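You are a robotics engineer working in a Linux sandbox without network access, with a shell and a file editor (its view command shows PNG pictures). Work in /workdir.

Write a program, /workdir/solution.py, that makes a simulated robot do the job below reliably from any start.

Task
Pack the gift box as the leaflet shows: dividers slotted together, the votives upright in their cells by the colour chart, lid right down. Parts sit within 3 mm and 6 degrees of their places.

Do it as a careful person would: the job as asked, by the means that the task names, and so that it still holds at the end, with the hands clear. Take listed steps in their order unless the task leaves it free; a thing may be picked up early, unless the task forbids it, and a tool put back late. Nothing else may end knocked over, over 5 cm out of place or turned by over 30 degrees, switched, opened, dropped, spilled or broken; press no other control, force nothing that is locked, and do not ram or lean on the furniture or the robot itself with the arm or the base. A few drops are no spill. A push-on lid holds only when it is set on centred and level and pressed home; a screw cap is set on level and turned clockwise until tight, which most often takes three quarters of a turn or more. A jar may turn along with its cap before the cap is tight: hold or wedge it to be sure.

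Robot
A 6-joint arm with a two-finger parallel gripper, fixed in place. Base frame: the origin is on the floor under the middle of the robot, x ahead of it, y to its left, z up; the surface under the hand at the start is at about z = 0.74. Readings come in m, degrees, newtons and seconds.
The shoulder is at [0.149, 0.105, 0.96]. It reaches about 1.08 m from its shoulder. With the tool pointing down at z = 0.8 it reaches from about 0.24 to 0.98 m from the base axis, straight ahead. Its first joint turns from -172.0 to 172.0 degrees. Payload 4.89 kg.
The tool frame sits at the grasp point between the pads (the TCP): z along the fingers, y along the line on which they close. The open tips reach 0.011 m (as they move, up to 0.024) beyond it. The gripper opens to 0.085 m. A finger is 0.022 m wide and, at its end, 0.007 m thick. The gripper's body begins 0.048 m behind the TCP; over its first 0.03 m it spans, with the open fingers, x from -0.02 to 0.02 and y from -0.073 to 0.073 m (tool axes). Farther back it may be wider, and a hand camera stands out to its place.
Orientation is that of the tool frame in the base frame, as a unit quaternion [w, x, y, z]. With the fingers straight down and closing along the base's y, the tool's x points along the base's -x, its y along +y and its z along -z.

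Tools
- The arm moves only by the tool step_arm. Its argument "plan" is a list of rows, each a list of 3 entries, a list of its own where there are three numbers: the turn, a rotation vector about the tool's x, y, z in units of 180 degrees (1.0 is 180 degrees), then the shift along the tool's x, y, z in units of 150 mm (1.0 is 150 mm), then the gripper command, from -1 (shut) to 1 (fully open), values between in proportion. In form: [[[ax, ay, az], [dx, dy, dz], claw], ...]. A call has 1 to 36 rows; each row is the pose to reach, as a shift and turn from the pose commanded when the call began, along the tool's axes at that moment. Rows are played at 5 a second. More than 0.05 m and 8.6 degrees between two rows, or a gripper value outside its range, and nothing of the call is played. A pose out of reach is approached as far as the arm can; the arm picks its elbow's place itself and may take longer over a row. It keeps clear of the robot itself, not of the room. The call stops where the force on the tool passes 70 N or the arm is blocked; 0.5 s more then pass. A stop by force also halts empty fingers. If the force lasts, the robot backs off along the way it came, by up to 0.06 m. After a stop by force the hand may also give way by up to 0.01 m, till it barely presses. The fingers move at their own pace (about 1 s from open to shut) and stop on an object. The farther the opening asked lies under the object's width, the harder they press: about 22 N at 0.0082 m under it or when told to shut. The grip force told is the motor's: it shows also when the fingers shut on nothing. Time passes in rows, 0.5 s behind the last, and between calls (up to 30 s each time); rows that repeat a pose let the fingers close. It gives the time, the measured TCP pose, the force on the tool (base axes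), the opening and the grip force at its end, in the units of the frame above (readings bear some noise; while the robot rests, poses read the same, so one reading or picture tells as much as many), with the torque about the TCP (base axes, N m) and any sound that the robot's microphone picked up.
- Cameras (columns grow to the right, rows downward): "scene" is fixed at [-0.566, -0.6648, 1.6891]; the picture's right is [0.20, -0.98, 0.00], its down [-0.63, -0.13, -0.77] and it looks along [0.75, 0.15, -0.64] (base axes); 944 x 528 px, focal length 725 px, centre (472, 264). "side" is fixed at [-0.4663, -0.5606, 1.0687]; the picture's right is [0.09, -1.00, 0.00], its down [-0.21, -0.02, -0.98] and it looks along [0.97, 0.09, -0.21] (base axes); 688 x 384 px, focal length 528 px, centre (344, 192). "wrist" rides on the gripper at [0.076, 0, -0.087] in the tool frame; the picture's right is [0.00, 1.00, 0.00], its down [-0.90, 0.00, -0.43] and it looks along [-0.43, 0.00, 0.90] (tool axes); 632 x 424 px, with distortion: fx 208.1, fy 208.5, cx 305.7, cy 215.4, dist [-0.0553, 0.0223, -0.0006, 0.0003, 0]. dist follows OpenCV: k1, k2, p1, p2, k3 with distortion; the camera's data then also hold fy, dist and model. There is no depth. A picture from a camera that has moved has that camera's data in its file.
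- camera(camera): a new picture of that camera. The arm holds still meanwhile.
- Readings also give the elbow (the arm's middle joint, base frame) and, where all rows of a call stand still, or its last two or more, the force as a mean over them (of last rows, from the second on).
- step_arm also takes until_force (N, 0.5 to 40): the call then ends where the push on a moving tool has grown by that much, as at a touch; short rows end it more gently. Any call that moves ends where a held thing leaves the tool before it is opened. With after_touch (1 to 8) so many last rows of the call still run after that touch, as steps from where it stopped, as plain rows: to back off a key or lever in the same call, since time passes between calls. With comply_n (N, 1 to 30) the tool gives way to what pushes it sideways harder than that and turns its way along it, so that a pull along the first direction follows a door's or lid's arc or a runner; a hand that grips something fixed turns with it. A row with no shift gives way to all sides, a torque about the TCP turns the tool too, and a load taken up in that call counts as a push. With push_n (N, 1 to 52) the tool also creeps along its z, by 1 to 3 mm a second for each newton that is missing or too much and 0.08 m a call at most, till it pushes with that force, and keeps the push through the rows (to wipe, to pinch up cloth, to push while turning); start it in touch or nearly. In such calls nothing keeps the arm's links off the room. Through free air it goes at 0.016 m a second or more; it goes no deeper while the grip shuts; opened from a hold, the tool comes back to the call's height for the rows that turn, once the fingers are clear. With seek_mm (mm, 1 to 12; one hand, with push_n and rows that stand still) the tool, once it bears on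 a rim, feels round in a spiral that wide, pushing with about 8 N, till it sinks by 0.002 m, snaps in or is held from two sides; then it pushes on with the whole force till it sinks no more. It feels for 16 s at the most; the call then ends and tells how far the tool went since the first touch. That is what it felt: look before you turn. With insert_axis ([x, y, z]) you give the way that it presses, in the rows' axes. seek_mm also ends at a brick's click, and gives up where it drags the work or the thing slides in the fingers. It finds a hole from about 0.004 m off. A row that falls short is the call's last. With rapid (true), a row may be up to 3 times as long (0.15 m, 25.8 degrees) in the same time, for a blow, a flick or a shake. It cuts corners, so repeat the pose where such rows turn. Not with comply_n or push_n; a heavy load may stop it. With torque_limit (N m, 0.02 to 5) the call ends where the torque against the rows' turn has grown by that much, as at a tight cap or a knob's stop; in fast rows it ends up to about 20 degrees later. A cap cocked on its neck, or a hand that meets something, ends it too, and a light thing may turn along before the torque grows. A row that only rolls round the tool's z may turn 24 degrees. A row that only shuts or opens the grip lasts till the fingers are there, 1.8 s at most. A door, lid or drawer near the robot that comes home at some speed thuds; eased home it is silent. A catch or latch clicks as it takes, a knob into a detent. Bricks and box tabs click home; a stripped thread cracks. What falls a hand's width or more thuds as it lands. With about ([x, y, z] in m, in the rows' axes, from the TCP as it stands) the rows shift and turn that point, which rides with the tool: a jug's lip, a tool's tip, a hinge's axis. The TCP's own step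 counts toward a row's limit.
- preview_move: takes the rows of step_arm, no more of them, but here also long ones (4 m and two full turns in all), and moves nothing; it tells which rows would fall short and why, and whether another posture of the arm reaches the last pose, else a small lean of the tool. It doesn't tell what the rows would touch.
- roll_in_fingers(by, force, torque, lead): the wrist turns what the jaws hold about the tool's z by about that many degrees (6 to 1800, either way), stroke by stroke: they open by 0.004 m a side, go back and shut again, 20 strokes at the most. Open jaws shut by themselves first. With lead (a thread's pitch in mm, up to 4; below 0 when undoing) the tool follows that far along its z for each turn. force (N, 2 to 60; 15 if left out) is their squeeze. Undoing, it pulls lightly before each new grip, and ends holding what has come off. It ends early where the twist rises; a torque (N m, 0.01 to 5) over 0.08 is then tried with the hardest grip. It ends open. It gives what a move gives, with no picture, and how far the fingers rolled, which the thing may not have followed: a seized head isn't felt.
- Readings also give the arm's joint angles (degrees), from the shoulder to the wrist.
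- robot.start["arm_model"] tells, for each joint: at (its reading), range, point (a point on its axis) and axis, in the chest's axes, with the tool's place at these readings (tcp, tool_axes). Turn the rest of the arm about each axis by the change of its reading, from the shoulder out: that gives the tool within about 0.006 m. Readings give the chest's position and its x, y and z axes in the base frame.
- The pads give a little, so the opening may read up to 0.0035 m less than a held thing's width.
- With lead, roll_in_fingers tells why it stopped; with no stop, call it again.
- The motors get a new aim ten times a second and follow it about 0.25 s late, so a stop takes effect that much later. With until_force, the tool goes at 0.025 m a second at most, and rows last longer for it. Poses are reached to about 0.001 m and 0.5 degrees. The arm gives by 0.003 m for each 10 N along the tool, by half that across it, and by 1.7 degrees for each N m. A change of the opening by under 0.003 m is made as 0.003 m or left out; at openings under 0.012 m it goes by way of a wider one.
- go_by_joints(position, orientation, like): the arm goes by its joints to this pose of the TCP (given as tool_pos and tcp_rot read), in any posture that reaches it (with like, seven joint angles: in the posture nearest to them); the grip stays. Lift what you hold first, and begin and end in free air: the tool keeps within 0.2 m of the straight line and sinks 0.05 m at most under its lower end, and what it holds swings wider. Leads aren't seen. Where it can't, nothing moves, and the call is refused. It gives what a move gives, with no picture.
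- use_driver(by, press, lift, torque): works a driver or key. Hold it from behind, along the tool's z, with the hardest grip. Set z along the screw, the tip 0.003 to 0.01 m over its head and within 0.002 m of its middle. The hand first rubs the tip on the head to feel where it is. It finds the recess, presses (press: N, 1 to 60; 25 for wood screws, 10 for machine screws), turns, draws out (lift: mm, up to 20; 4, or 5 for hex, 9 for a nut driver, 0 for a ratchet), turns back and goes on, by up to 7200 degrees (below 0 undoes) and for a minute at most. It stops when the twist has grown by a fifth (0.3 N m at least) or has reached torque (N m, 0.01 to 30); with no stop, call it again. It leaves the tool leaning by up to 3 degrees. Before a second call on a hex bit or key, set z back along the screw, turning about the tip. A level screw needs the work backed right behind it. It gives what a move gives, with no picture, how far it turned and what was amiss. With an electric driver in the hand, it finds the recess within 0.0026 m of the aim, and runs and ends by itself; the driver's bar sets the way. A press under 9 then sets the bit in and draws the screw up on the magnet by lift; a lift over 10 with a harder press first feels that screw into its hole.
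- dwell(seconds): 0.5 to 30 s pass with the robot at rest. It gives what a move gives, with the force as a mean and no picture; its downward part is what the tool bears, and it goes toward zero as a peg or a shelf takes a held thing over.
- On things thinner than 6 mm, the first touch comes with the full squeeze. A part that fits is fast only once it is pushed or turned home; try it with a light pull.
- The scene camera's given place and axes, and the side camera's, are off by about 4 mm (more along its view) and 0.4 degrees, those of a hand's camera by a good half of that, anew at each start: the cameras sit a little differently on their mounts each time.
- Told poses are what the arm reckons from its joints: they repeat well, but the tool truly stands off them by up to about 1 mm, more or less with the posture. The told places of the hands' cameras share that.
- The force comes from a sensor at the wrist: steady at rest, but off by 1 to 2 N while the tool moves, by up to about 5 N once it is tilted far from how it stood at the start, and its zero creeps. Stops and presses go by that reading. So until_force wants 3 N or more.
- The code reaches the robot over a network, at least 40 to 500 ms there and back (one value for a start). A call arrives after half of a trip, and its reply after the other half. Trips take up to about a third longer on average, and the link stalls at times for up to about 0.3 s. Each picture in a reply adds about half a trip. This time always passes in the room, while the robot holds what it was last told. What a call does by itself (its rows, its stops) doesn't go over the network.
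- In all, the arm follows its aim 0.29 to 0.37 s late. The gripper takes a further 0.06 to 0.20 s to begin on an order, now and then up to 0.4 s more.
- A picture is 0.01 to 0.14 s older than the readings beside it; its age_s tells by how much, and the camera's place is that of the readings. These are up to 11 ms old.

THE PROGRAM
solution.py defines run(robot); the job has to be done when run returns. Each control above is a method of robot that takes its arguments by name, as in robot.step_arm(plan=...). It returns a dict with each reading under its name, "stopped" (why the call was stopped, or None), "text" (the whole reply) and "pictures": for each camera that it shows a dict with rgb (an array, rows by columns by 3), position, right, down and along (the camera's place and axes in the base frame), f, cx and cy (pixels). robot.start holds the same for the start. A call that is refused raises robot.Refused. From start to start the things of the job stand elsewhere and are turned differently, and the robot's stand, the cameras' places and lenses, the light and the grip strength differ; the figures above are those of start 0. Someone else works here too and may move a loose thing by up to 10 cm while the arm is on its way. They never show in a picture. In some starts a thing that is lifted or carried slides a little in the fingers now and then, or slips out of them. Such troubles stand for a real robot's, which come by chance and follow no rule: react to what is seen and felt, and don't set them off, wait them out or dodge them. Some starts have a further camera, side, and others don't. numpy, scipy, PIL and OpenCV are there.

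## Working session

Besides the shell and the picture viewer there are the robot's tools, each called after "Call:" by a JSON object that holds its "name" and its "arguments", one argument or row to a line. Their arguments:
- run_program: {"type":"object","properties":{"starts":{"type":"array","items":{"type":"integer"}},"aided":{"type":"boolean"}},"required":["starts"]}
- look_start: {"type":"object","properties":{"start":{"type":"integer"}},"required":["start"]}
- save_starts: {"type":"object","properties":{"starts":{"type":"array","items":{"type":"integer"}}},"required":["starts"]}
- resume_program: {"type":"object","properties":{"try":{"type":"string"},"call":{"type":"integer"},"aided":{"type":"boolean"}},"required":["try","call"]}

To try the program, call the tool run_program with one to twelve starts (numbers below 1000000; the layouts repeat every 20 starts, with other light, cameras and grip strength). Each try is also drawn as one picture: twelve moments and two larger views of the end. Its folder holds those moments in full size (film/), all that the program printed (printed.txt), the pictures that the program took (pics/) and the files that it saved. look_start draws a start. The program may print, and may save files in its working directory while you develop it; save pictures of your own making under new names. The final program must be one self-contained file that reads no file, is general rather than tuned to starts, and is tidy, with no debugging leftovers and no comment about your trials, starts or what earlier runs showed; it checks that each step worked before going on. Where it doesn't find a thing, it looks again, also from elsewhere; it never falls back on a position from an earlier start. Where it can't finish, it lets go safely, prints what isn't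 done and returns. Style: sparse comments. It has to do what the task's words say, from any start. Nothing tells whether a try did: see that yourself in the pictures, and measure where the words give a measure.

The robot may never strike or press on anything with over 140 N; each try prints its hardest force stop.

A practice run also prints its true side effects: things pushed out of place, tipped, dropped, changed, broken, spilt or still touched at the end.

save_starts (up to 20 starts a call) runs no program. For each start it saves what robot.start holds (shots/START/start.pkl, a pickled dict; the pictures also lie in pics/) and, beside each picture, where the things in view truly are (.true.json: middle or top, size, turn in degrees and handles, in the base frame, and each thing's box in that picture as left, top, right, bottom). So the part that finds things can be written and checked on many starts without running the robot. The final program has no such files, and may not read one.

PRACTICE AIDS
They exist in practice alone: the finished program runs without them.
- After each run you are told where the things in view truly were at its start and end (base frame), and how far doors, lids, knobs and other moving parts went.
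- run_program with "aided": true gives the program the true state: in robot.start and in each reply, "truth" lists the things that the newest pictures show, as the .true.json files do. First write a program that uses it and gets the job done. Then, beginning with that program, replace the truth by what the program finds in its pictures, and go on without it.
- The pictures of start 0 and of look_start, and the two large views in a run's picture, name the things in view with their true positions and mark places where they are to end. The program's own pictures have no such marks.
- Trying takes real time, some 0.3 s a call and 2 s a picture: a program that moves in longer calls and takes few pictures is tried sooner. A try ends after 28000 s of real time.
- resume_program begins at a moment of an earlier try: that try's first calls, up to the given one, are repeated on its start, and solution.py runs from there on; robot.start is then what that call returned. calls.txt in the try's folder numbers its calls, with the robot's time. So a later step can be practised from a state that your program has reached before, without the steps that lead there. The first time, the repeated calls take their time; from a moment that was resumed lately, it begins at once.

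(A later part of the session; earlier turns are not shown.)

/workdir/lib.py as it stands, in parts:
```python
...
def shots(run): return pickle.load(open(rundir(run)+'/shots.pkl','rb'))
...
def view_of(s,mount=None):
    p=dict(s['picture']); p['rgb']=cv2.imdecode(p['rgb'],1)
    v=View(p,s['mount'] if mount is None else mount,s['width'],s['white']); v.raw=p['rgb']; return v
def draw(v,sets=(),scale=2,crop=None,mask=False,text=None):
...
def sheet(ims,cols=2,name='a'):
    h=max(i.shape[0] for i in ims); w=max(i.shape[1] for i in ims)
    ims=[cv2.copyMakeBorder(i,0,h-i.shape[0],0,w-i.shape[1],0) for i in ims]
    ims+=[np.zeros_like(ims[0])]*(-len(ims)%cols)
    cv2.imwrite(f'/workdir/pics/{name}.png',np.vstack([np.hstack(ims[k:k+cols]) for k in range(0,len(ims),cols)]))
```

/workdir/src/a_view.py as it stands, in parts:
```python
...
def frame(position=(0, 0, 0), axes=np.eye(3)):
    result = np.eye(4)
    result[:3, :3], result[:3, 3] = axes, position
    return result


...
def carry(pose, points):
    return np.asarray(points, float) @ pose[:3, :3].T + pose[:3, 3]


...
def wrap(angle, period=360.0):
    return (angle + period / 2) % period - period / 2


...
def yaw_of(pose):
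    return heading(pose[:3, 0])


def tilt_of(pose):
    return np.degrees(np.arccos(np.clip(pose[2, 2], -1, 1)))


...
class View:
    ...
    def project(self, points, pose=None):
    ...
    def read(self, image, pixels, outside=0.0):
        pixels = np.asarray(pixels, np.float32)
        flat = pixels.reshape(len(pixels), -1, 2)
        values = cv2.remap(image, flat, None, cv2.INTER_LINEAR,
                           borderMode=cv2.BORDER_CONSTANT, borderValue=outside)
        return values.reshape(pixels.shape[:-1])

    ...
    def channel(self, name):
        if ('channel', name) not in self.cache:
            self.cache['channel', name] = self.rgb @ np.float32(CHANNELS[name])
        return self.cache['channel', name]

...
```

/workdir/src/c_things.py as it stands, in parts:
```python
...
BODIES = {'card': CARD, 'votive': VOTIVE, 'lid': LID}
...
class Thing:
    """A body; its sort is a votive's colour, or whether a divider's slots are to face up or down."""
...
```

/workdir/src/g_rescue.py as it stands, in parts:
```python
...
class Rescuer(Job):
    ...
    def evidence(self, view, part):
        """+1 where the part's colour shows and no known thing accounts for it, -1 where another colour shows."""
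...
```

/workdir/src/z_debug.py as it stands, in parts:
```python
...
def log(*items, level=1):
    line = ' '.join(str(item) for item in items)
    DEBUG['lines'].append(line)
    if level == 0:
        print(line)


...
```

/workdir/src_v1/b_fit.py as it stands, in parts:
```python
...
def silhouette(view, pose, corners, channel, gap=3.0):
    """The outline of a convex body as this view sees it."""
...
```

Call:
{"name": "run_program", "arguments": {
  "starts": [20,21,22,23,24,25,26,27],
  "aided": true
}}

```text
start 20: the program ran to its end; ended at 132 s after 73 calls; force stops 0; side effects: none; picture: runs/012_start20/film.png
truly, at the start (base frame, m): gift box middle [0.46, -0.407, 0.76], turned -144.0 degrees; card divider middle [0.534, -0.214, 0.767], turned -118.0 degrees; card divider middle [0.569, -0.233, 0.767], turned -118.0 degrees; card divider middle [0.604, -0.252, 0.767], turned -118.0 degrees; card divider middle [0.64, -0.271, 0.767], turned -118.0 degrees; votive middle [0.305, -0.37, 0.768], turned -127.0 degrees; votive middle [0.328, -0.479, 0.768], turned 71.0 degrees; votive middle [0.443, -0.618, 0.768], turned 114.0 degrees; votive middle [0.245, -0.547, 0.768], turned 36.0 degrees; votive middle [0.317, -0.596, 0.768], turned 55.0 degrees; votive middle [0.272, -0.66, 0.768], turned -171.0 degrees; votive middle [0.165, -0.564, 0.768], turned 159.0 degrees; votive middle [0.207, -0.697, 0.768], turned 175.0 degrees; votive middle [0.328, -0.752, 0.768], turned 95.0 degrees; gift lid middle [0.841, -0.164, 0.782], turned 123.0 degrees
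truly, at the end (base frame, m): gift box middle [0.46, -0.407, 0.76], turned -144.0 degrees; card divider middle [0.534, -0.214, 0.767], turned -118.0 degrees; card divider middle [0.55, -0.269, 0.767], turned -119.0 degrees; card divider middle [0.604, -0.252, 0.767], turned -118.0 degrees; card divider middle [0.64, -0.271, 0.767], turned -118.0 degrees; votive middle [0.305, -0.37, 0.768], turned -127.0 degrees; votive middle [0.328, -0.479, 0.768], turned 71.0 degrees; votive middle [0.443, -0.618, 0.768], turned 114.0 degrees; votive middle [0.245, -0.547, 0.768], turned 36.0 degrees; votive middle [0.317, -0.596, 0.768], turned 55.0 degrees; votive middle [0.272, -0.66, 0.768], turned -171.0 degrees; votive middle [0.165, -0.564, 0.768], turned 159.0 degrees; votive middle [0.207, -0.697, 0.768], turned 175.0 degrees; votive middle [0.328, -0.752, 0.768], turned 95.0 degrees; gift lid middle [0.841, -0.164, 0.782], turned 123.0 degrees; divider rack middle [0.587, -0.242, 0.751], turned -118.0 degrees
DROPPED divider (slots up) 0.03 64.2
SETBACK the divider (slots up) slipped out of the fingers 65.9
DROPPED divider (slots up) 0.13 97.4
SETBACK the divider (slots up) slipped out of the fingers 99.1
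Not done: stray

start 21: the program ran to its end; ended at 100 s after 56 calls; force stops 0; side effects: none; picture: runs/012_start21/film.png
truly, at the start (base frame, m): gift box middle [0.373, -0.367, 0.76], turned 72.0 degrees; card divider middle [0.516, -0.163, 0.767], turned -153.0 degrees; card divider middle [0.534, -0.198, 0.767], turned -153.0 degrees; card divider middle [0.553, -0.234, 0.767], turned -153.0 degrees; card divider middle [0.571, -0.269, 0.767], turned -153.0 degrees; votive middle [0.199, -0.425, 0.768], turned -139.0 degrees; votive middle [0.435, -0.526, 0.768], turned 1.0 degrees; votive middle [0.397, -0.609, 0.768], turned -118.0 degrees; votive middle [0.138, -0.523, 0.768], turned 17.0 degrees; votive middle [0.247, -0.557, 0.768], turned 148.0 degrees; votive middle [0.199, -0.613, 0.768], turned -98.0 degrees; votive middle [0.068, -0.745, 0.768], turned 64.0 degrees; votive middle [0.157, -0.703, 0.768], turned 175.0 degrees; votive middle [0.32, -0.764, 0.768], turned -25.0 degrees; gift lid middle [0.702, -0.037, 0.782], turned 86.0 degrees; leaflet middle [0.617, -0.635, 0.873], turned -135.0 degrees
truly, at the end (base frame, m): gift box middle [0.373, -0.367, 0.76], turned 72.0 degrees; card divider middle [0.516, -0.163, 0.767], turned -153.0 degrees; card divider middle [0.485, -0.24, 0.769], turned 161.0 degrees; card divider middle [0.554, -0.236, 0.767], turned -153.0 degrees; card divider middle [0.571, -0.269, 0.767], turned -153.0 degrees; votive middle [0.199, -0.425, 0.768], turned -139.0 degrees; votive middle [0.435, -0.526, 0.768], turned 1.0 degrees; votive middle [0.397, -0.609, 0.768], turned -118.0 degrees; votive middle [0.138, -0.523, 0.768], turned 17.0 degrees; votive middle [0.247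, -0.557, 0.768], turned 148.0 degrees; votive middle [0.199, -0.613, 0.768], turned -98.0 degrees; votive middle [0.068, -0.745, 0.768], turned 64.0 degrees; votive middle [0.157, -0.703, 0.768], turned 175.0 degrees; votive middle [0.32, -0.764, 0.768], turned -25.0 degrees; gift lid middle [0.702, -0.037, 0.782], turned 86.0 degrees; divider rack middle [0.544, -0.216, 0.751], turned -153.0 degrees
DROPPED divider (slots up) 0.36 67.2
SETBACK the divider (slots up) slipped out of the fingers 68.7
Not done: stray

start 22: the program ran to its end; ended at 203 s after 122 calls; force stops 0; side effects: none; picture: runs/012_start22/film.png
truly, at the start (base frame, m): gift box middle [0.518, -0.307, 0.76], turned -137.0 degrees; card divider middle [0.643, -0.144, 0.767], turned -147.0 degrees; card divider middle [0.665, -0.177, 0.767], turned -147.0 degrees; card divider middle [0.687, -0.211, 0.767], turned -147.0 degrees; card divider middle [0.709, -0.244, 0.767], turned -147.0 degrees; votive middle [0.398, -0.21, 0.768], turned 24.0 degrees; votive middle [0.399, -0.438, 0.768], turned 43.0 degrees; votive middle [0.472, -0.499, 0.768], turned 42.0 degrees; votive middle [0.331, -0.317, 0.768], turned -162.0 degrees; votive middle [0.308, -0.483, 0.768], turned 38.0 degrees; votive middle [0.352, -0.55, 0.768], turned -42.0 degrees; votive middle [0.189, -0.421, 0.768], turned -96.0 degrees; votive middle [0.258, -0.588, 0.768], turned -155.0 degrees; votive middle [0.378, -0.621, 0.768], turned 123.0 degrees; gift lid middle [0.856, -0.055, 0.782], turned -86.0 degrees; divider rack middle [0.676, -0.194, 0.751], turned -147.0 degrees
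truly, at the end (base frame, m): gift box middle [0.473, -0.353, 0.76], turned -138.0 degrees; card divider middle [0.457, -0.335, 0.763], turned 42.0 degrees; card divider middle [0.489, -0.371, 0.763], turned 42.0 degrees; card divider middle [0.66, -0.245, 0.763], turned -149.0 degrees; card divider middle [0.71, -0.245, 0.767], turned -147.0 degrees; votive middle [0.398, -0.21, 0.768], turned 24.0 degrees; votive middle [0.399, -0.438, 0.768], turned 43.0 degrees; votive middle [0.472, -0.499, 0.768], turned 42.0 degrees; votive middle [0.331, -0.317, 0.768], turned -162.0 degrees; votive middle [0.308, -0.483, 0.768], turned 38.0 degrees; votive middle [0.352, -0.55, 0.768], turned -42.0 degrees; votive middle [0.189, -0.421, 0.768], turned -96.0 degrees; votive middle [0.258, -0.588, 0.768], turned -155.0 degrees; votive middle [0.378, -0.621, 0.768], turned 123.0 degrees; gift lid middle [0.856, -0.055, 0.782], turned -86.0 degrees; divider rack middle [0.676, -0.194, 0.751], turned -147.0 degrees
SETBACK the views of the box do not agree 28.4
DROPPED divider (slots down) 0.17 171.4
SETBACK the divider (slots down) slipped out of the fingers 172.7
Not done: stray

start 23: the program ran to its end; ended at 84 s after 56 calls; force stops 0; side effects: none; picture: runs/012_start23/film.png
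truly, at the start (base frame, m): gift box middle [0.453, -0.311, 0.76], turned -135.0 degrees; card divider middle [0.588, -0.191, 0.767], turned -138.0 degrees; card divider middle [0.614, -0.221, 0.767], turned -138.0 degrees; card divider middle [0.641, -0.251, 0.767], turned -138.0 degrees; card divider middle [0.667, -0.281, 0.767], turned -138.0 degrees; votive middle [0.223, -0.393, 0.768], turned 136.0 degrees; votive middle [0.35, -0.239, 0.768], turned 78.0 degrees; votive middle [0.449, -0.483, 0.768], turned -91.0 degrees; votive middle [0.189, -0.445, 0.768], turned -46.0 degrees; votive middle [0.344, -0.453, 0.768], turned -34.0 degrees; votive middle [0.286, -0.52, 0.768], turned -159.0 degrees; votive middle [0.159, -0.601, 0.768], turned 148.0 degrees; votive middle [0.115, -0.495, 0.768], turned 18.0 degrees; votive middle [0.234, -0.673, 0.768], turned 133.0 degrees; gift lid middle [0.775, -0.011, 0.782], turned 111.0 degrees; divider rack middle [0.627, -0.236, 0.751], turned -138.0 degrees
truly, at the end (base frame, m): gift box middle [0.453, -0.311, 0.76], turned -135.0 degrees; card divider middle [0.556, -0.228, 0.783], turned -138.0 degrees; card divider middle [0.614, -0.221, 0.767], turned -138.0 degrees; card divider middle [0.64, -0.251, 0.767], turned -138.0 degrees; card divider middle [0.667, -0.281, 0.767], turned -138.0 degrees; votive middle [0.223, -0.393, 0.768], turned 136.0 degrees; votive middle [0.35, -0.239, 0.768], turned 78.0 degrees; votive middle [0.449, -0.483, 0.768], turned -91.0 degrees; votive middle [0.189, -0.445, 0.768], turned -46.0 degrees; votive middle [0.344, -0.453, 0.768], turned -34.0 degrees; votive middle [0.286, -0.52, 0.768], turned -159.0 degrees; votive middle [0.159, -0.601, 0.768], turned 148.0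 degrees; votive middle [0.115, -0.495, 0.768], turned 18.0 degrees; votive middle [0.234, -0.673, 0.768], turned 133.0 degrees; gift lid middle [0.775, -0.011, 0.782], turned 111.0 degrees; divider rack middle [0.627, -0.236, 0.751], turned -138.0 degrees
DROPPED divider (slots up) 0.25 56.2
SETBACK the divider (slots up) slipped out of the fingers 57.5
Not done: stray

start 24: the program ran to its end; ended at 94 s after 56 calls; force stops 0; side effects: none; picture: runs/012_start24/film.png
truly, at the start (base frame, m): gift box middle [0.434, -0.297, 0.76], turned -125.0 degrees; card divider middle [0.514, -0.117, 0.767], turned -109.0 degrees; card divider middle [0.552, -0.13, 0.767], turned -109.0 degrees; card divider middle [0.589, -0.143, 0.767], turned -109.0 degrees; card divider middle [0.627, -0.157, 0.767], turned -109.0 degrees; votive middle [0.242, -0.399, 0.768], turned 104.0 degrees; votive middle [0.312, -0.42, 0.768], turned 49.0 degrees; votive middle [0.463, -0.462, 0.768], turned 144.0 degrees; votive middle [0.19, -0.479, 0.768], turned -88.0 degrees; votive middle [0.373, -0.516, 0.768], turned 71.0 degrees; votive middle [0.345, -0.588, 0.768], turned 110.0 degrees; votive middle [0.104, -0.514, 0.768], turned 29.0 degrees; votive middle [0.167, -0.597, 0.768], turned 142.0 degrees; votive middle [0.264, -0.568, 0.768], turned 53.0 degrees; gift lid middle [0.783, -0.022, 0.782], turned -78.0 degrees; divider rack middle [0.571, -0.137, 0.751], turned -109.0 degrees
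truly, at the end (base frame, m): gift box middle [0.434, -0.297, 0.76], turned -125.0 degrees; card divider middle [0.493, -0.197, 0.787], turned -116.0 degrees; card divider middle [0.552, -0.13, 0.767], turned -109.0 degrees; card divider middle [0.589, -0.143, 0.767], turned -109.0 degrees; card divider middle [0.627, -0.157, 0.767], turned -109.0 degrees; votive middle [0.242, -0.399, 0.768], turned 104.0 degrees; votive middle [0.312, -0.42, 0.768], turned 49.0 degrees; votive middle [0.463, -0.462, 0.768], turned 144.0 degrees; votive middle [0.19, -0.479, 0.768], turned -88.0 degrees; votive middle [0.373, -0.516, 0.768], turned 71.0 degrees; votive middle [0.345, -0.588, 0.768], turned 110.0 degrees; votive middle [0.104, -0.514, 0.768], turned 29.0 degrees; votive middle [0.167, -0.597, 0.768], turned 142.0 degrees; votive middle [0.264, -0.568, 0.768], turned 53.0 degrees; gift lid middle [0.783, -0.022, 0.782], turned -78.0 degrees; divider rack middle [0.571, -0.137, 0.751], turned -109.0 degrees
DROPPED divider (slots up) 0.53 61.4
SETBACK the divider (slots up) slipped out of the fingers 62.8
Not done: stray

start 25: the program ran to its end; ended at 90 s after 56 calls; force stops 0; side effects: none; picture: runs/012_start25/film.png
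truly, at the start (base frame, m): gift box middle [0.461, -0.317, 0.76], turned 30.0 degrees; card divider middle [0.506, -0.051, 0.767], turned -142.0 degrees; card divider middle [0.531, -0.083, 0.767], turned -142.0 degrees; card divider middle [0.556, -0.114, 0.767], turned -142.0 degrees; card divider middle [0.58, -0.146, 0.767], turned -142.0 degrees; votive middle [0.207, -0.359, 0.768], turned 46.0 degrees; votive middle [0.32, -0.456, 0.768], turned 55.0 degrees; votive middle [0.421, -0.492, 0.768], turned -92.0 degrees; votive middle [0.154, -0.433, 0.768], turned 54.0 degrees; votive middle [0.271, -0.341, 0.768], turned 42.0 degrees; votive middle [0.386, -0.558, 0.768], turned 76.0 degrees; votive middle [0.081, -0.567, 0.768], turned -12.0 degrees; votive middle [0.182, -0.551, 0.768], turned 172.0 degrees; votive middle [0.258, -0.655, 0.768], turned -86.0 degrees; gift lid middle [0.815, -0.091, 0.782], turned -140.0 degrees; colour chart middle [0.35, -0.711, 0.809], turned -124.0 degrees
truly, at the end (base frame, m): gift box middle [0.461, -0.317, 0.76], turned 30.0 degrees; card divider middle [0.506, -0.051, 0.767], turned -142.0 degrees; card divider middle [0.507, -0.232, 0.78], turned -145.0 degrees; card divider middle [0.556, -0.114, 0.767], turned -142.0 degrees; card divider middle [0.58, -0.146, 0.767], turned -142.0 degrees; votive middle [0.207, -0.359, 0.768], turned 46.0 degrees; votive middle [0.32, -0.456, 0.768], turned 55.0 degrees; votive middle [0.421, -0.492, 0.768], turned -92.0 degrees; votive middle [0.154, -0.433, 0.768], turned 54.0 degrees; votive middle [0.271, -0.341, 0.768], turned 42.0 degrees; votive middle [0.386, -0.558, 0.768], turned 76.0 degrees; votive middle [0.081, -0.567, 0.768], turned -12.0 degrees;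 votive middle [0.182, -0.551, 0.768], turned 172.0 degrees; votive middle [0.258, -0.655, 0.768], turned -86.0 degrees; gift lid middle [0.815, -0.091, 0.782], turned -140.0 degrees; divider rack middle [0.543, -0.098, 0.751], turned -142.0 degrees
DROPPED divider (slots up) 0.56 60.1
SETBACK the divider (slots up) slipped out of the fingers 61.5
Not done: stray

start 26: the program ran to its end; ended at 152 s after 87 calls; force stops 0; side effects: gift divider is still touched; picture: runs/012_start26/film.png
truly, at the start (base frame, m): gift box middle [0.505, -0.424, 0.76], turned 64.0 degrees; card divider middle [0.65, -0.224, 0.767], turned -152.0 degrees; card divider middle [0.669, -0.26, 0.767], turned -152.0 degrees; card divider middle [0.688, -0.295, 0.767], turned -152.0 degrees; card divider middle [0.707, -0.33, 0.767], turned -152.0 degrees; votive middle [0.314, -0.46, 0.768], turned -20.0 degrees; votive middle [0.441, -0.568, 0.768], turned 55.0 degrees; votive middle [0.484, -0.62, 0.768], turned -48.0 degrees; votive middle [0.237, -0.505, 0.768], turned 142.0 degrees; votive middle [0.375, -0.524, 0.768], turned 75.0 degrees; votive middle [0.427, -0.739, 0.768], turned -103.0 degrees; votive middle [0.233, -0.599, 0.768], turned 148.0 degrees; votive middle [0.242, -0.731, 0.768], turned 166.0 degrees; votive middle [0.353, -0.692, 0.768], turned 90.0 degrees; gift lid middle [0.858, -0.113, 0.782], turned -99.0 degrees
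truly, at the end (base frame, m): gift box middle [0.506, -0.424, 0.76], turned 65.0 degrees; card divider middle [0.484, -0.415, 0.763], turned 65.0 degrees; card divider middle [0.528, -0.435, 0.763], turned 65.0 degrees; card divider middle [0.688, -0.295, 0.767], turned -152.0 degrees; card divider middle [0.495, -0.448, 0.835], turned 156.0 degrees; votive middle [0.314, -0.46, 0.768], turned -20.0 degrees; votive middle [0.441, -0.568, 0.768], turned 55.0 degrees; votive middle [0.484, -0.62, 0.768], turned -48.0 degrees; votive middle [0.237, -0.505, 0.768], turned 142.0 degrees; votive middle [0.375, -0.524, 0.768], turned 75.0 degrees; votive middle [0.427, -0.739, 0.768], turned -103.0 degrees; votive middle [0.233, -0.599, 0.768], turned 148.0 degrees; votive middle [0.242, -0.731, 0.768], turned 166.0 degrees; votive middle [0.353, -0.692, 0.768], turned 90.0 degrees; gift lid middle [0.858, -0.113, 0.782], turned -99.0 degrees; leaflet middle [0.728, -0.594, 0.873], turned -131.0 degrees
SETBACK the divider did not go down 152.0
Not done: holding

start 27: the program ran to its end; ended at 95 s after 55 calls; force stops 0; side effects: none; picture: runs/012_start27/film.png
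truly, at the start (base frame, m): gift box middle [0.587, -0.408, 0.76], turned -133.0 degrees; card divider middle [0.692, -0.235, 0.767], turned -147.0 degrees; card divider middle [0.714, -0.268, 0.767], turned -147.0 degrees; card divider middle [0.736, -0.302, 0.767], turned -147.0 degrees; card divider middle [0.758, -0.335, 0.767], turned -147.0 degrees; votive middle [0.424, -0.36, 0.768], turned -87.0 degrees; votive middle [0.408, -0.458, 0.768], turned -26.0 degrees; votive middle [0.536, -0.546, 0.768], turned -55.0 degrees; votive middle [0.308, -0.507, 0.768], turned -31.0 degrees; votive middle [0.403, -0.574, 0.768], turned 115.0 degrees; votive middle [0.486, -0.63, 0.768], turned -161.0 degrees; votive middle [0.233, -0.68, 0.768], turned 128.0 degrees; votive middle [0.342, -0.661, 0.768], turned -176.0 degrees; votive middle [0.403, -0.73, 0.768], turned 132.0 degrees; gift lid middle [0.96, -0.189, 0.782], turned -132.0 degrees
truly, at the end (base frame, m): gift box middle [0.587, -0.408, 0.76], turned -133.0 degrees; card divider middle [0.692, -0.235, 0.767], turned -147.0 degrees; card divider middle [0.708, -0.292, 0.763], turned -152.0 degrees; card divider middle [0.737, -0.303, 0.767], turned -147.0 degrees; card divider middle [0.758, -0.335, 0.767], turned -147.0 degrees; votive middle [0.424, -0.36, 0.768], turned -87.0 degrees; votive middle [0.408, -0.458, 0.768], turned -26.0 degrees; votive middle [0.536, -0.546, 0.768], turned -55.0 degrees; votive middle [0.308, -0.507, 0.768], turned -31.0 degrees; votive middle [0.403, -0.574, 0.768], turned 115.0 degrees; votive middle [0.486, -0.63, 0.768], turned -161.0 degrees; votive middle [0.233, -0.68, 0.768], turned 128.0 degrees; votive middle [0.342, -0.661, 0.768], turned -176.0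 degrees; votive middle [0.403, -0.73, 0.768], turned 132.0 degrees; gift lid middle [0.96, -0.189, 0.782], turned -132.0 degrees; divider rack middle [0.725, -0.285, 0.751], turned -147.0 degrees
DROPPED divider (slots up) 0.1 62.8
SETBACK the divider (slots up) slipped out of the fingers 64.5
Not done: stray
```

```bash
cd /workdir && grep -h 'offset\|seated\|tamped\|stray dens' runs/012_*/log.txt | cut -c1-100; cat > t16.py <<'EOF'
from lib import *
ims=[]
for f in sorted(glob.glob(f'runs/{int(sys.argv[1]):03d}_*/stray*.pkl')):
    d=pickle.load(open(f,'rb')); S=pickle.load(open(f.rsplit('/',1)[0]+'/shots.pkl','rb'))
    s=S[d['first']+1]; v=view_of(s); c=v.project(d['spot']).astype(int)
    name={'card':'card divider','votive':'votive','lid':'gift lid'}[d['part']['kind']]
    t=min([t for t in s['truth'] if t['name']==name],key=lambda t:np.linalg.norm(np.array(t['centre'])-d['spot'])-(t['tilt']%180>3)*.1)
    print(f,len(S)-d['first'],'spot err',(d['spot']-t['centre'])*1e3,t['tilt'],t['size'])
    ims.append(draw(v,[(d['spot'][None],(0,0,255))],scale=1.7,crop=(186,60,426,300),text=f.split('/')[1][4:]))
sheet(ims,4)
EOF
python3 t16.py 12
```

```text
  stray density 0.13 0.525 -0.313
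  stray density 0.44 0.448 -0.23
  offset [-0.9 -1.2] -0.5
  seated [-0.1  0.1  0.1] [-1.0, 1.3, 4.8]
  tamped -0.5 [-0.8, 0.8, 6.1]
  offset [-1.5  0.3] 0.5
  seated [0.2 0.2 0.2] [-0.6, 1.0, 5.6]
  tamped -0.1 [-0.1, 1.3, 6.0]
  stray density 0.43 0.614 -0.27
  stray density 0.16 0.521 -0.264
  stray density 0.38 0.484 -0.228
  stray density 0.62 0.496 -0.244
  offset [-1.4 -0.4] -0.5
  seated [ 0.5  0.1 -0.1] [-0.4, 1.0, 6.8]
  tamped 0.6 [-0.2, 1.4, 6.6]
  offset [1.5 0.3] -0.5
  seated [-0.  -0.4  0.5] [-0.4, 0.1, 4.9]
  tamped 0.3 [-0.6, 1.1, 6.3]
  offset [-0.6 -1.4] -0.5
  seated [-0.3 -0.9 28.3] [-0.8, 0.8, 6.6]
  stray density 0.17 0.653 -0.321
runs/012_start20/stray25.pkl 4 spot err [-26.1192 -44.1321  -2.    ] 0 [0.148, 0.003, 0.03]
runs/012_start21/stray19.pkl 4 spot err [-39.4824  11.066   -4.    ] 106 [0.148, 0.003, 0.03]
runs/012_start22/stray37.pkl 4 spot err [-46.172  -26.3067   2.    ] 90 [0.148, 0.003, 0.03]
runs/012_start23/stray19.pkl 4 spot err [-34.2698 -34.0399 -18.    ] 13 [0.148, 0.003, 0.03]
runs/012_start24/stray19.pkl 4 spot err [-10.7804 -31.4404 -22.    ] 12 [0.148, 0.003, 0.03]
runs/012_start25/stray19.pkl 4 spot err [ -4.4093  -5.4269 -15.    ] 91 [0.148, 0.003, 0.03]
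runs/012_start27/stray19.pkl 4 spot err [-55.8555 -30.3869   2.    ] 90 [0.148, 0.003, 0.03]
```

View /workdir/pics/a.png

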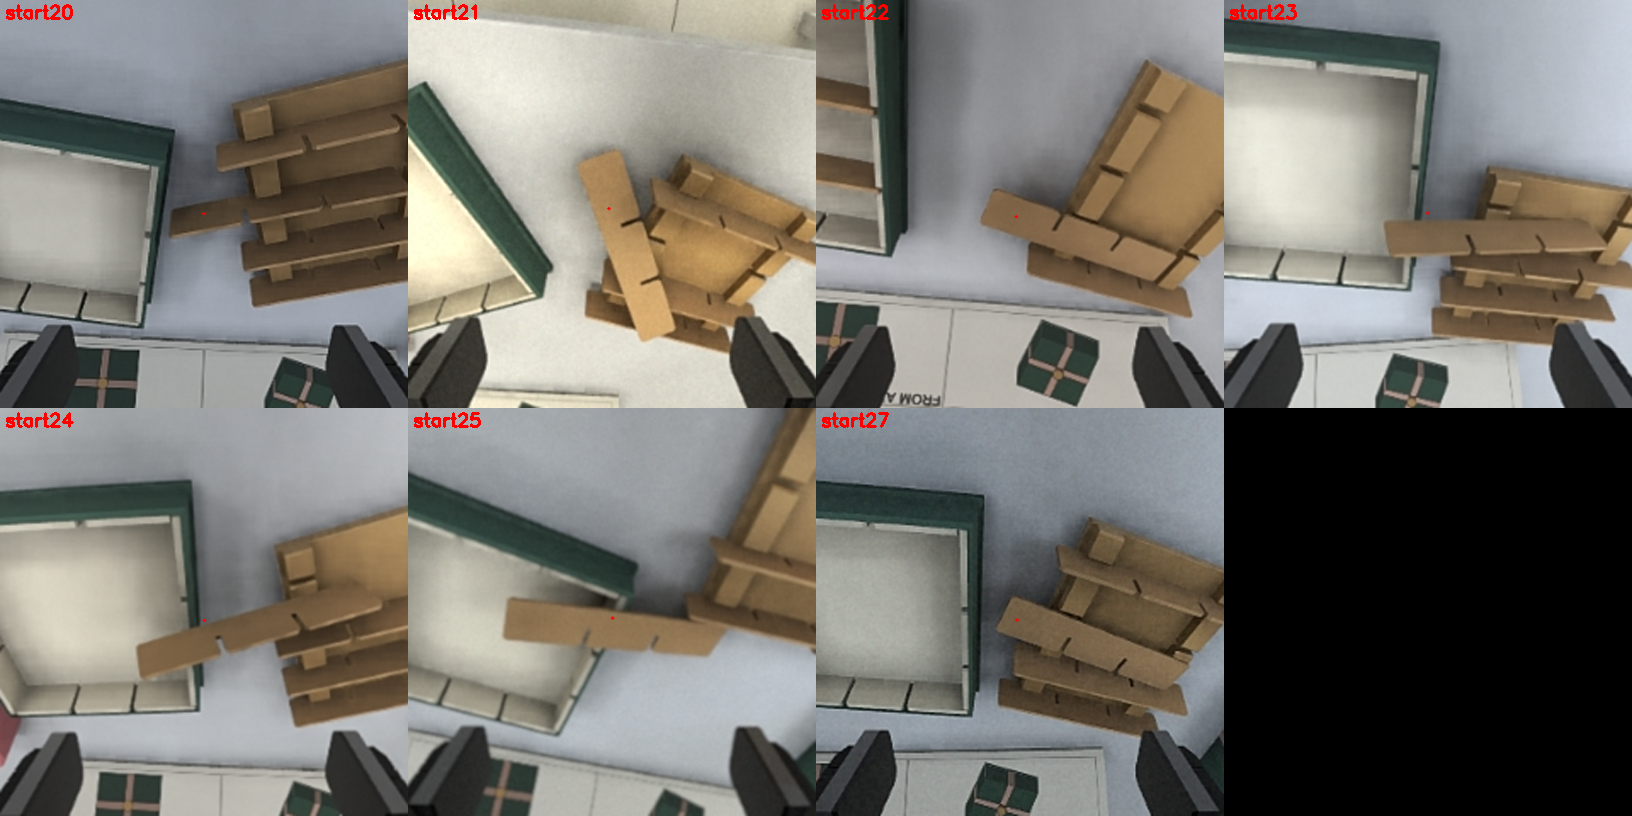

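```bash
cd /workdir && cat > loc.py <<'EOF'
def roughness(view, blur):
    light = cv2.GaussianBlur(np.log(view.channel('light') + 10), (0, 0), 0.7)
    slope = np.hypot(cv2.Sobel(light, -1, 1, 0), cv2.Sobel(light, -1, 0, 1)) / 8
    return cv2.GaussianBlur(np.clip(slope / 0.04 - 0.2, 0, 1) * (1 - view.hidden), (0, 0), blur)


def likeness(view, area, rim, body, poses):
    """For each pose, the sum of one map over the body's outline and of another along it."""
    corners = view.project(body @ poses[:, :3, :3].transpose(0, 2, 1) + poses[:, None, :3, 3])
    corners = np.clip(corners, 0, np.array(area.shape[::-1]) - 2)
    lows, highs = corners.min(1).astype(int), corners.max(1).astype(int) + 2
    scores = []
    for points, (left, top), (right, bottom) in zip(np.int32((corners - lows[:, None]) * 16), lows, highs):
        hull, mask = cv2.convexHull(points), np.zeros((bottom - top, right - left), np.uint8)
        cv2.polylines(mask, [hull], True, 1, shift=4)
        along = cv2.mean(rim[top:bottom, left:right], mask)[0] * cv2.arcLength(hull, True) / 16
        cv2.fillConvexPoly(mask, hull, 1, shift=4)
        scores.append(along + cv2.mean(area[top:bottom, left:right], mask)[0] * cv2.contourArea(hull) / 256)
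    return np.array(scores)

PAR=dict(rim=3.0,inner=0.7,base=0.1)
def locate(views, evidence, part, spot):
    """Finds a part in any attitude, by a random search for the outline that suits the views best."""
    random, body = np.random.default_rng(0), BODIES[part.kind]
    middle = (body.min(0) + body.max(0)) / 2
    size = np.ptp(body, axis=0)
    body = (body - middle)[::3 if part.kind == 'votive' else 1]
    count = 3000
    rolls = 0.3 if part.kind == 'lid' else 3
    angles = np.c_[random.uniform(-np.pi, np.pi, count), random.normal(0, 0.2, count), random.normal(0, rolls, count)]
    poses = np.tile(np.eye(4), (count, 1, 1))
    poses[:, :3, :3] = Rotation.from_euler('ZYX', angles).as_matrix()
    poses[:, :3, 3] = spot + random.normal(0, (0.006, 0.006, 0.012), (count, 3)) + poses[:, :3, 0] * random.uniform(0, size[0] / 2.5, (count, 1))
    for blur, kept, rounds, shift in ((3, 60, 6, 0.005), (2, 24, 10, 0.003), (1, 8, 14, 0.0015), (0.6, 3, 16, 0.0007)):
        maps = []
        for view, colour in zip(views, evidence):
            rough = roughness(view, blur)
            maps.append((view, colour + (colour == 0) * (1 - view.hidden) * np.float32(PAR['base'] - PAR['inner'] * rough * (part.kind == 'card')), PAR['rim'] * rough))

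        def score(options):
            return sum(likeness(*item, body, options) for item in maps)

        scores = score(poses)
        best = np.argsort(-scores)[:kept]
        poses, scores = poses[best], scores[best]
        lever = np.hypot(size[[1, 0, 0]], size[[2, 2, 1]]) / 2
        for _ in range(rounds):
            steps = random.normal(0, shift, (kept * 12, 6)) * (random.random((kept * 12, 6)) < 0.5)
            moves = np.tile(np.eye(4), (len(steps), 1, 1))
            moves[:, :3, 3], moves[:, :3, :3] = steps[:, :3], Rotation.from_rotvec(steps[:, 3:] / lever).as_matrix()
            tried = np.repeat(poses, 12, 0) @ moves
            gains = score(tried).reshape(kept, 12)
            better = gains.max(1) > scores
            poses[better] = tried.reshape(kept, 12, 4, 4)[np.arange(kept), gains.argmax(1)][better]
            scores = np.maximum(scores, gains.max(1))
    return poses[scores.argmax()] @ frame(-middle), np.sort(scores)[::-1]
EOF
cat > t17.py <<'EOF'
from lib import *
exec(open('loc.py').read())
for a in sys.argv[2:]: k,v=a.split('='); PAR[k]=float(v)
ims=[]
for f in sum([sorted(glob.glob(f'runs/{int(r):03d}_*/stray*.pkl')) for r in sys.argv[1].split(',')],[]):
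    d=pickle.load(open(f,'rb')); S=pickle.load(open(f.rsplit('/',1)[0]+'/shots.pkl','rb'))
    views=[view_of(s) for s in S[d['first']:d['first']+4]]; part=Thing(**d['part'])
    class B(Rescuer):
        def __init__(s): pass
        def everything(s): return [Thing(**t) for t in d['things']]
    t0=time.time()
    pose,sc=locate(views,[B().evidence(v,part) for v in views],part,d['spot'])
    name={'card':'card divider','votive':'votive','lid':'gift lid'}[part.kind]; c=carry(pose,[0,0,{'card':.015,'votive':.028,'lid':.042}[part.kind]])
    t=min([t for t in S[d['first']+1]['truth'] if t['name']==name],key=lambda t:np.linalg.norm(np.array(t['centre'])-c))
    print(f.split('/')[1],'err',np.round((c-t['centre'])*1e3,1),'tilt',round(tilt_of(pose)),t['tilt'],'dyaw',round(wrap(yaw_of(pose)-t['yaw'],180)),np.round(sc),round(time.time()-t0,1))
    v=views[1]; e=silhouette(v,pose,BODIES[part.kind],'brown',4); u=v.project(c).astype(int); u=np.clip(u,120,[512,304])
    ims.append(draw(v,[(carry(pose,e.points),(0,0,255))],scale=1.6,crop=(u[0]-120,u[1]-120,u[0]+120,u[1]+120),text=f.split('/')[1][4:]))
sheet(ims,4)
EOF
python3 t17.py 12
```

```text
012_start20 err [ 2.3  0.6 -4.1] tilt 5 0 dyaw -2 [2599. 2594. 2592.] 1.4
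012_start21 err [ 0.7 -0.4  0.3] tilt 68 106 dyaw -1 [6711. 6683. 6658.] 2.3
012_start22 err [-0.5 -0.4 -0. ] tilt 100 90 dyaw 0 [5522. 5513. 5501.] 2.3
012_start23 err [ 0.3 -1.1 -2.7] tilt 165 13 dyaw -1 [3168. 3145. 3143.] 2.1
012_start24 err [-0.2 -0.2 -1.6] tilt 167 12 dyaw 0 [4204. 4177. 4160.] 2.2
012_start25 err [ 0.4  0.2 -1.5] tilt 94 91 dyaw 0 [13777. 13774. 13762.] 2.3
012_start27 err [ 0.5  0.1 -0.4] tilt 80 90 dyaw 0 [3977. 3973. 3945.] 2.3
```

View /workdir/pics/a.png

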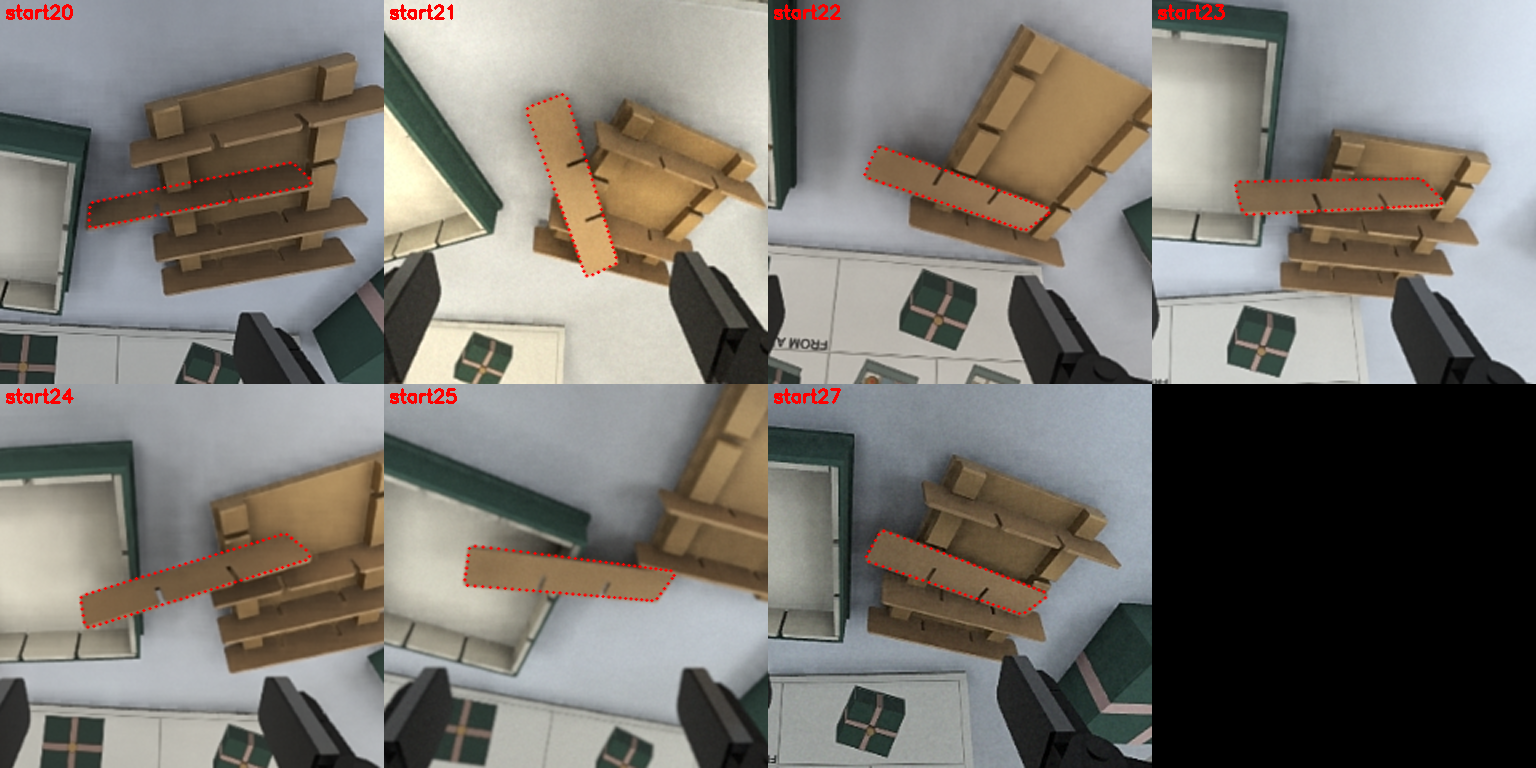

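```bash
cd /workdir && python3 - <<'EOF'
import pickle,numpy as np
s=pickle.load(open('shots/0/start.pkl','rb'))
m=s['arm_model']
for k,v in m.items():
    if isinstance(v,list) and v and isinstance(v[0],dict):
        for j in v: print(j)
    else: print(k,v)
print([k for k in s])
EOF
grep -h preview runs/011_start2/log.txt | cut -c1-300
```

```text
at [-40.23, 4.43, 0.0, 95.28, 99.64, 90.08, -40.14]
range [[-170.0, 170.0], [-95.0, 112.0], [0.0, 0.0], [2.0, 164.0], [-66.0, 273.0], [-170.0, 170.0], [-175.0, 175.0]]
point [[0.06, 0.0, 0.0], [0.1491, 0.1054, 0.0], [0.1491, 0.1054, 0.0], [0.0896, -0.0158, 0.4237], [0.3845, -0.2654, 0.3577], [0.4666, -0.1685, 0.3577], [0.5427, -0.2331, 0.2575]]
axis [[0.0, 0.0, 1.0], [0.6459, 0.7634, 0.0], [0.0, 0.0, 0.0], [0.6459, 0.7634, 0.0], [-0.6459, -0.7634, 0.0], [-0.7634, 0.6459, 0.0011], [-0.0017, -0.0003, -1.0]]
slides [False, False, False, False, False, False, False]
tcp [0.5425, -0.2331, 0.1155]
tool_axes [[-1.0, 0.0017, 0.0017], [0.0017, 1.0, -0.0003], [-0.0017, -0.0003, -1.0]]
['stopped', 'text', 't', 'tool_pos', 'tcp_rot', 'contact_force', 'torque', 'gripper_width', 'gripper_force', 'joint angles', 'elbow', 'chest position', 'chest axes', 'pictures', 'arm_model']
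   preview every row is in reach
```

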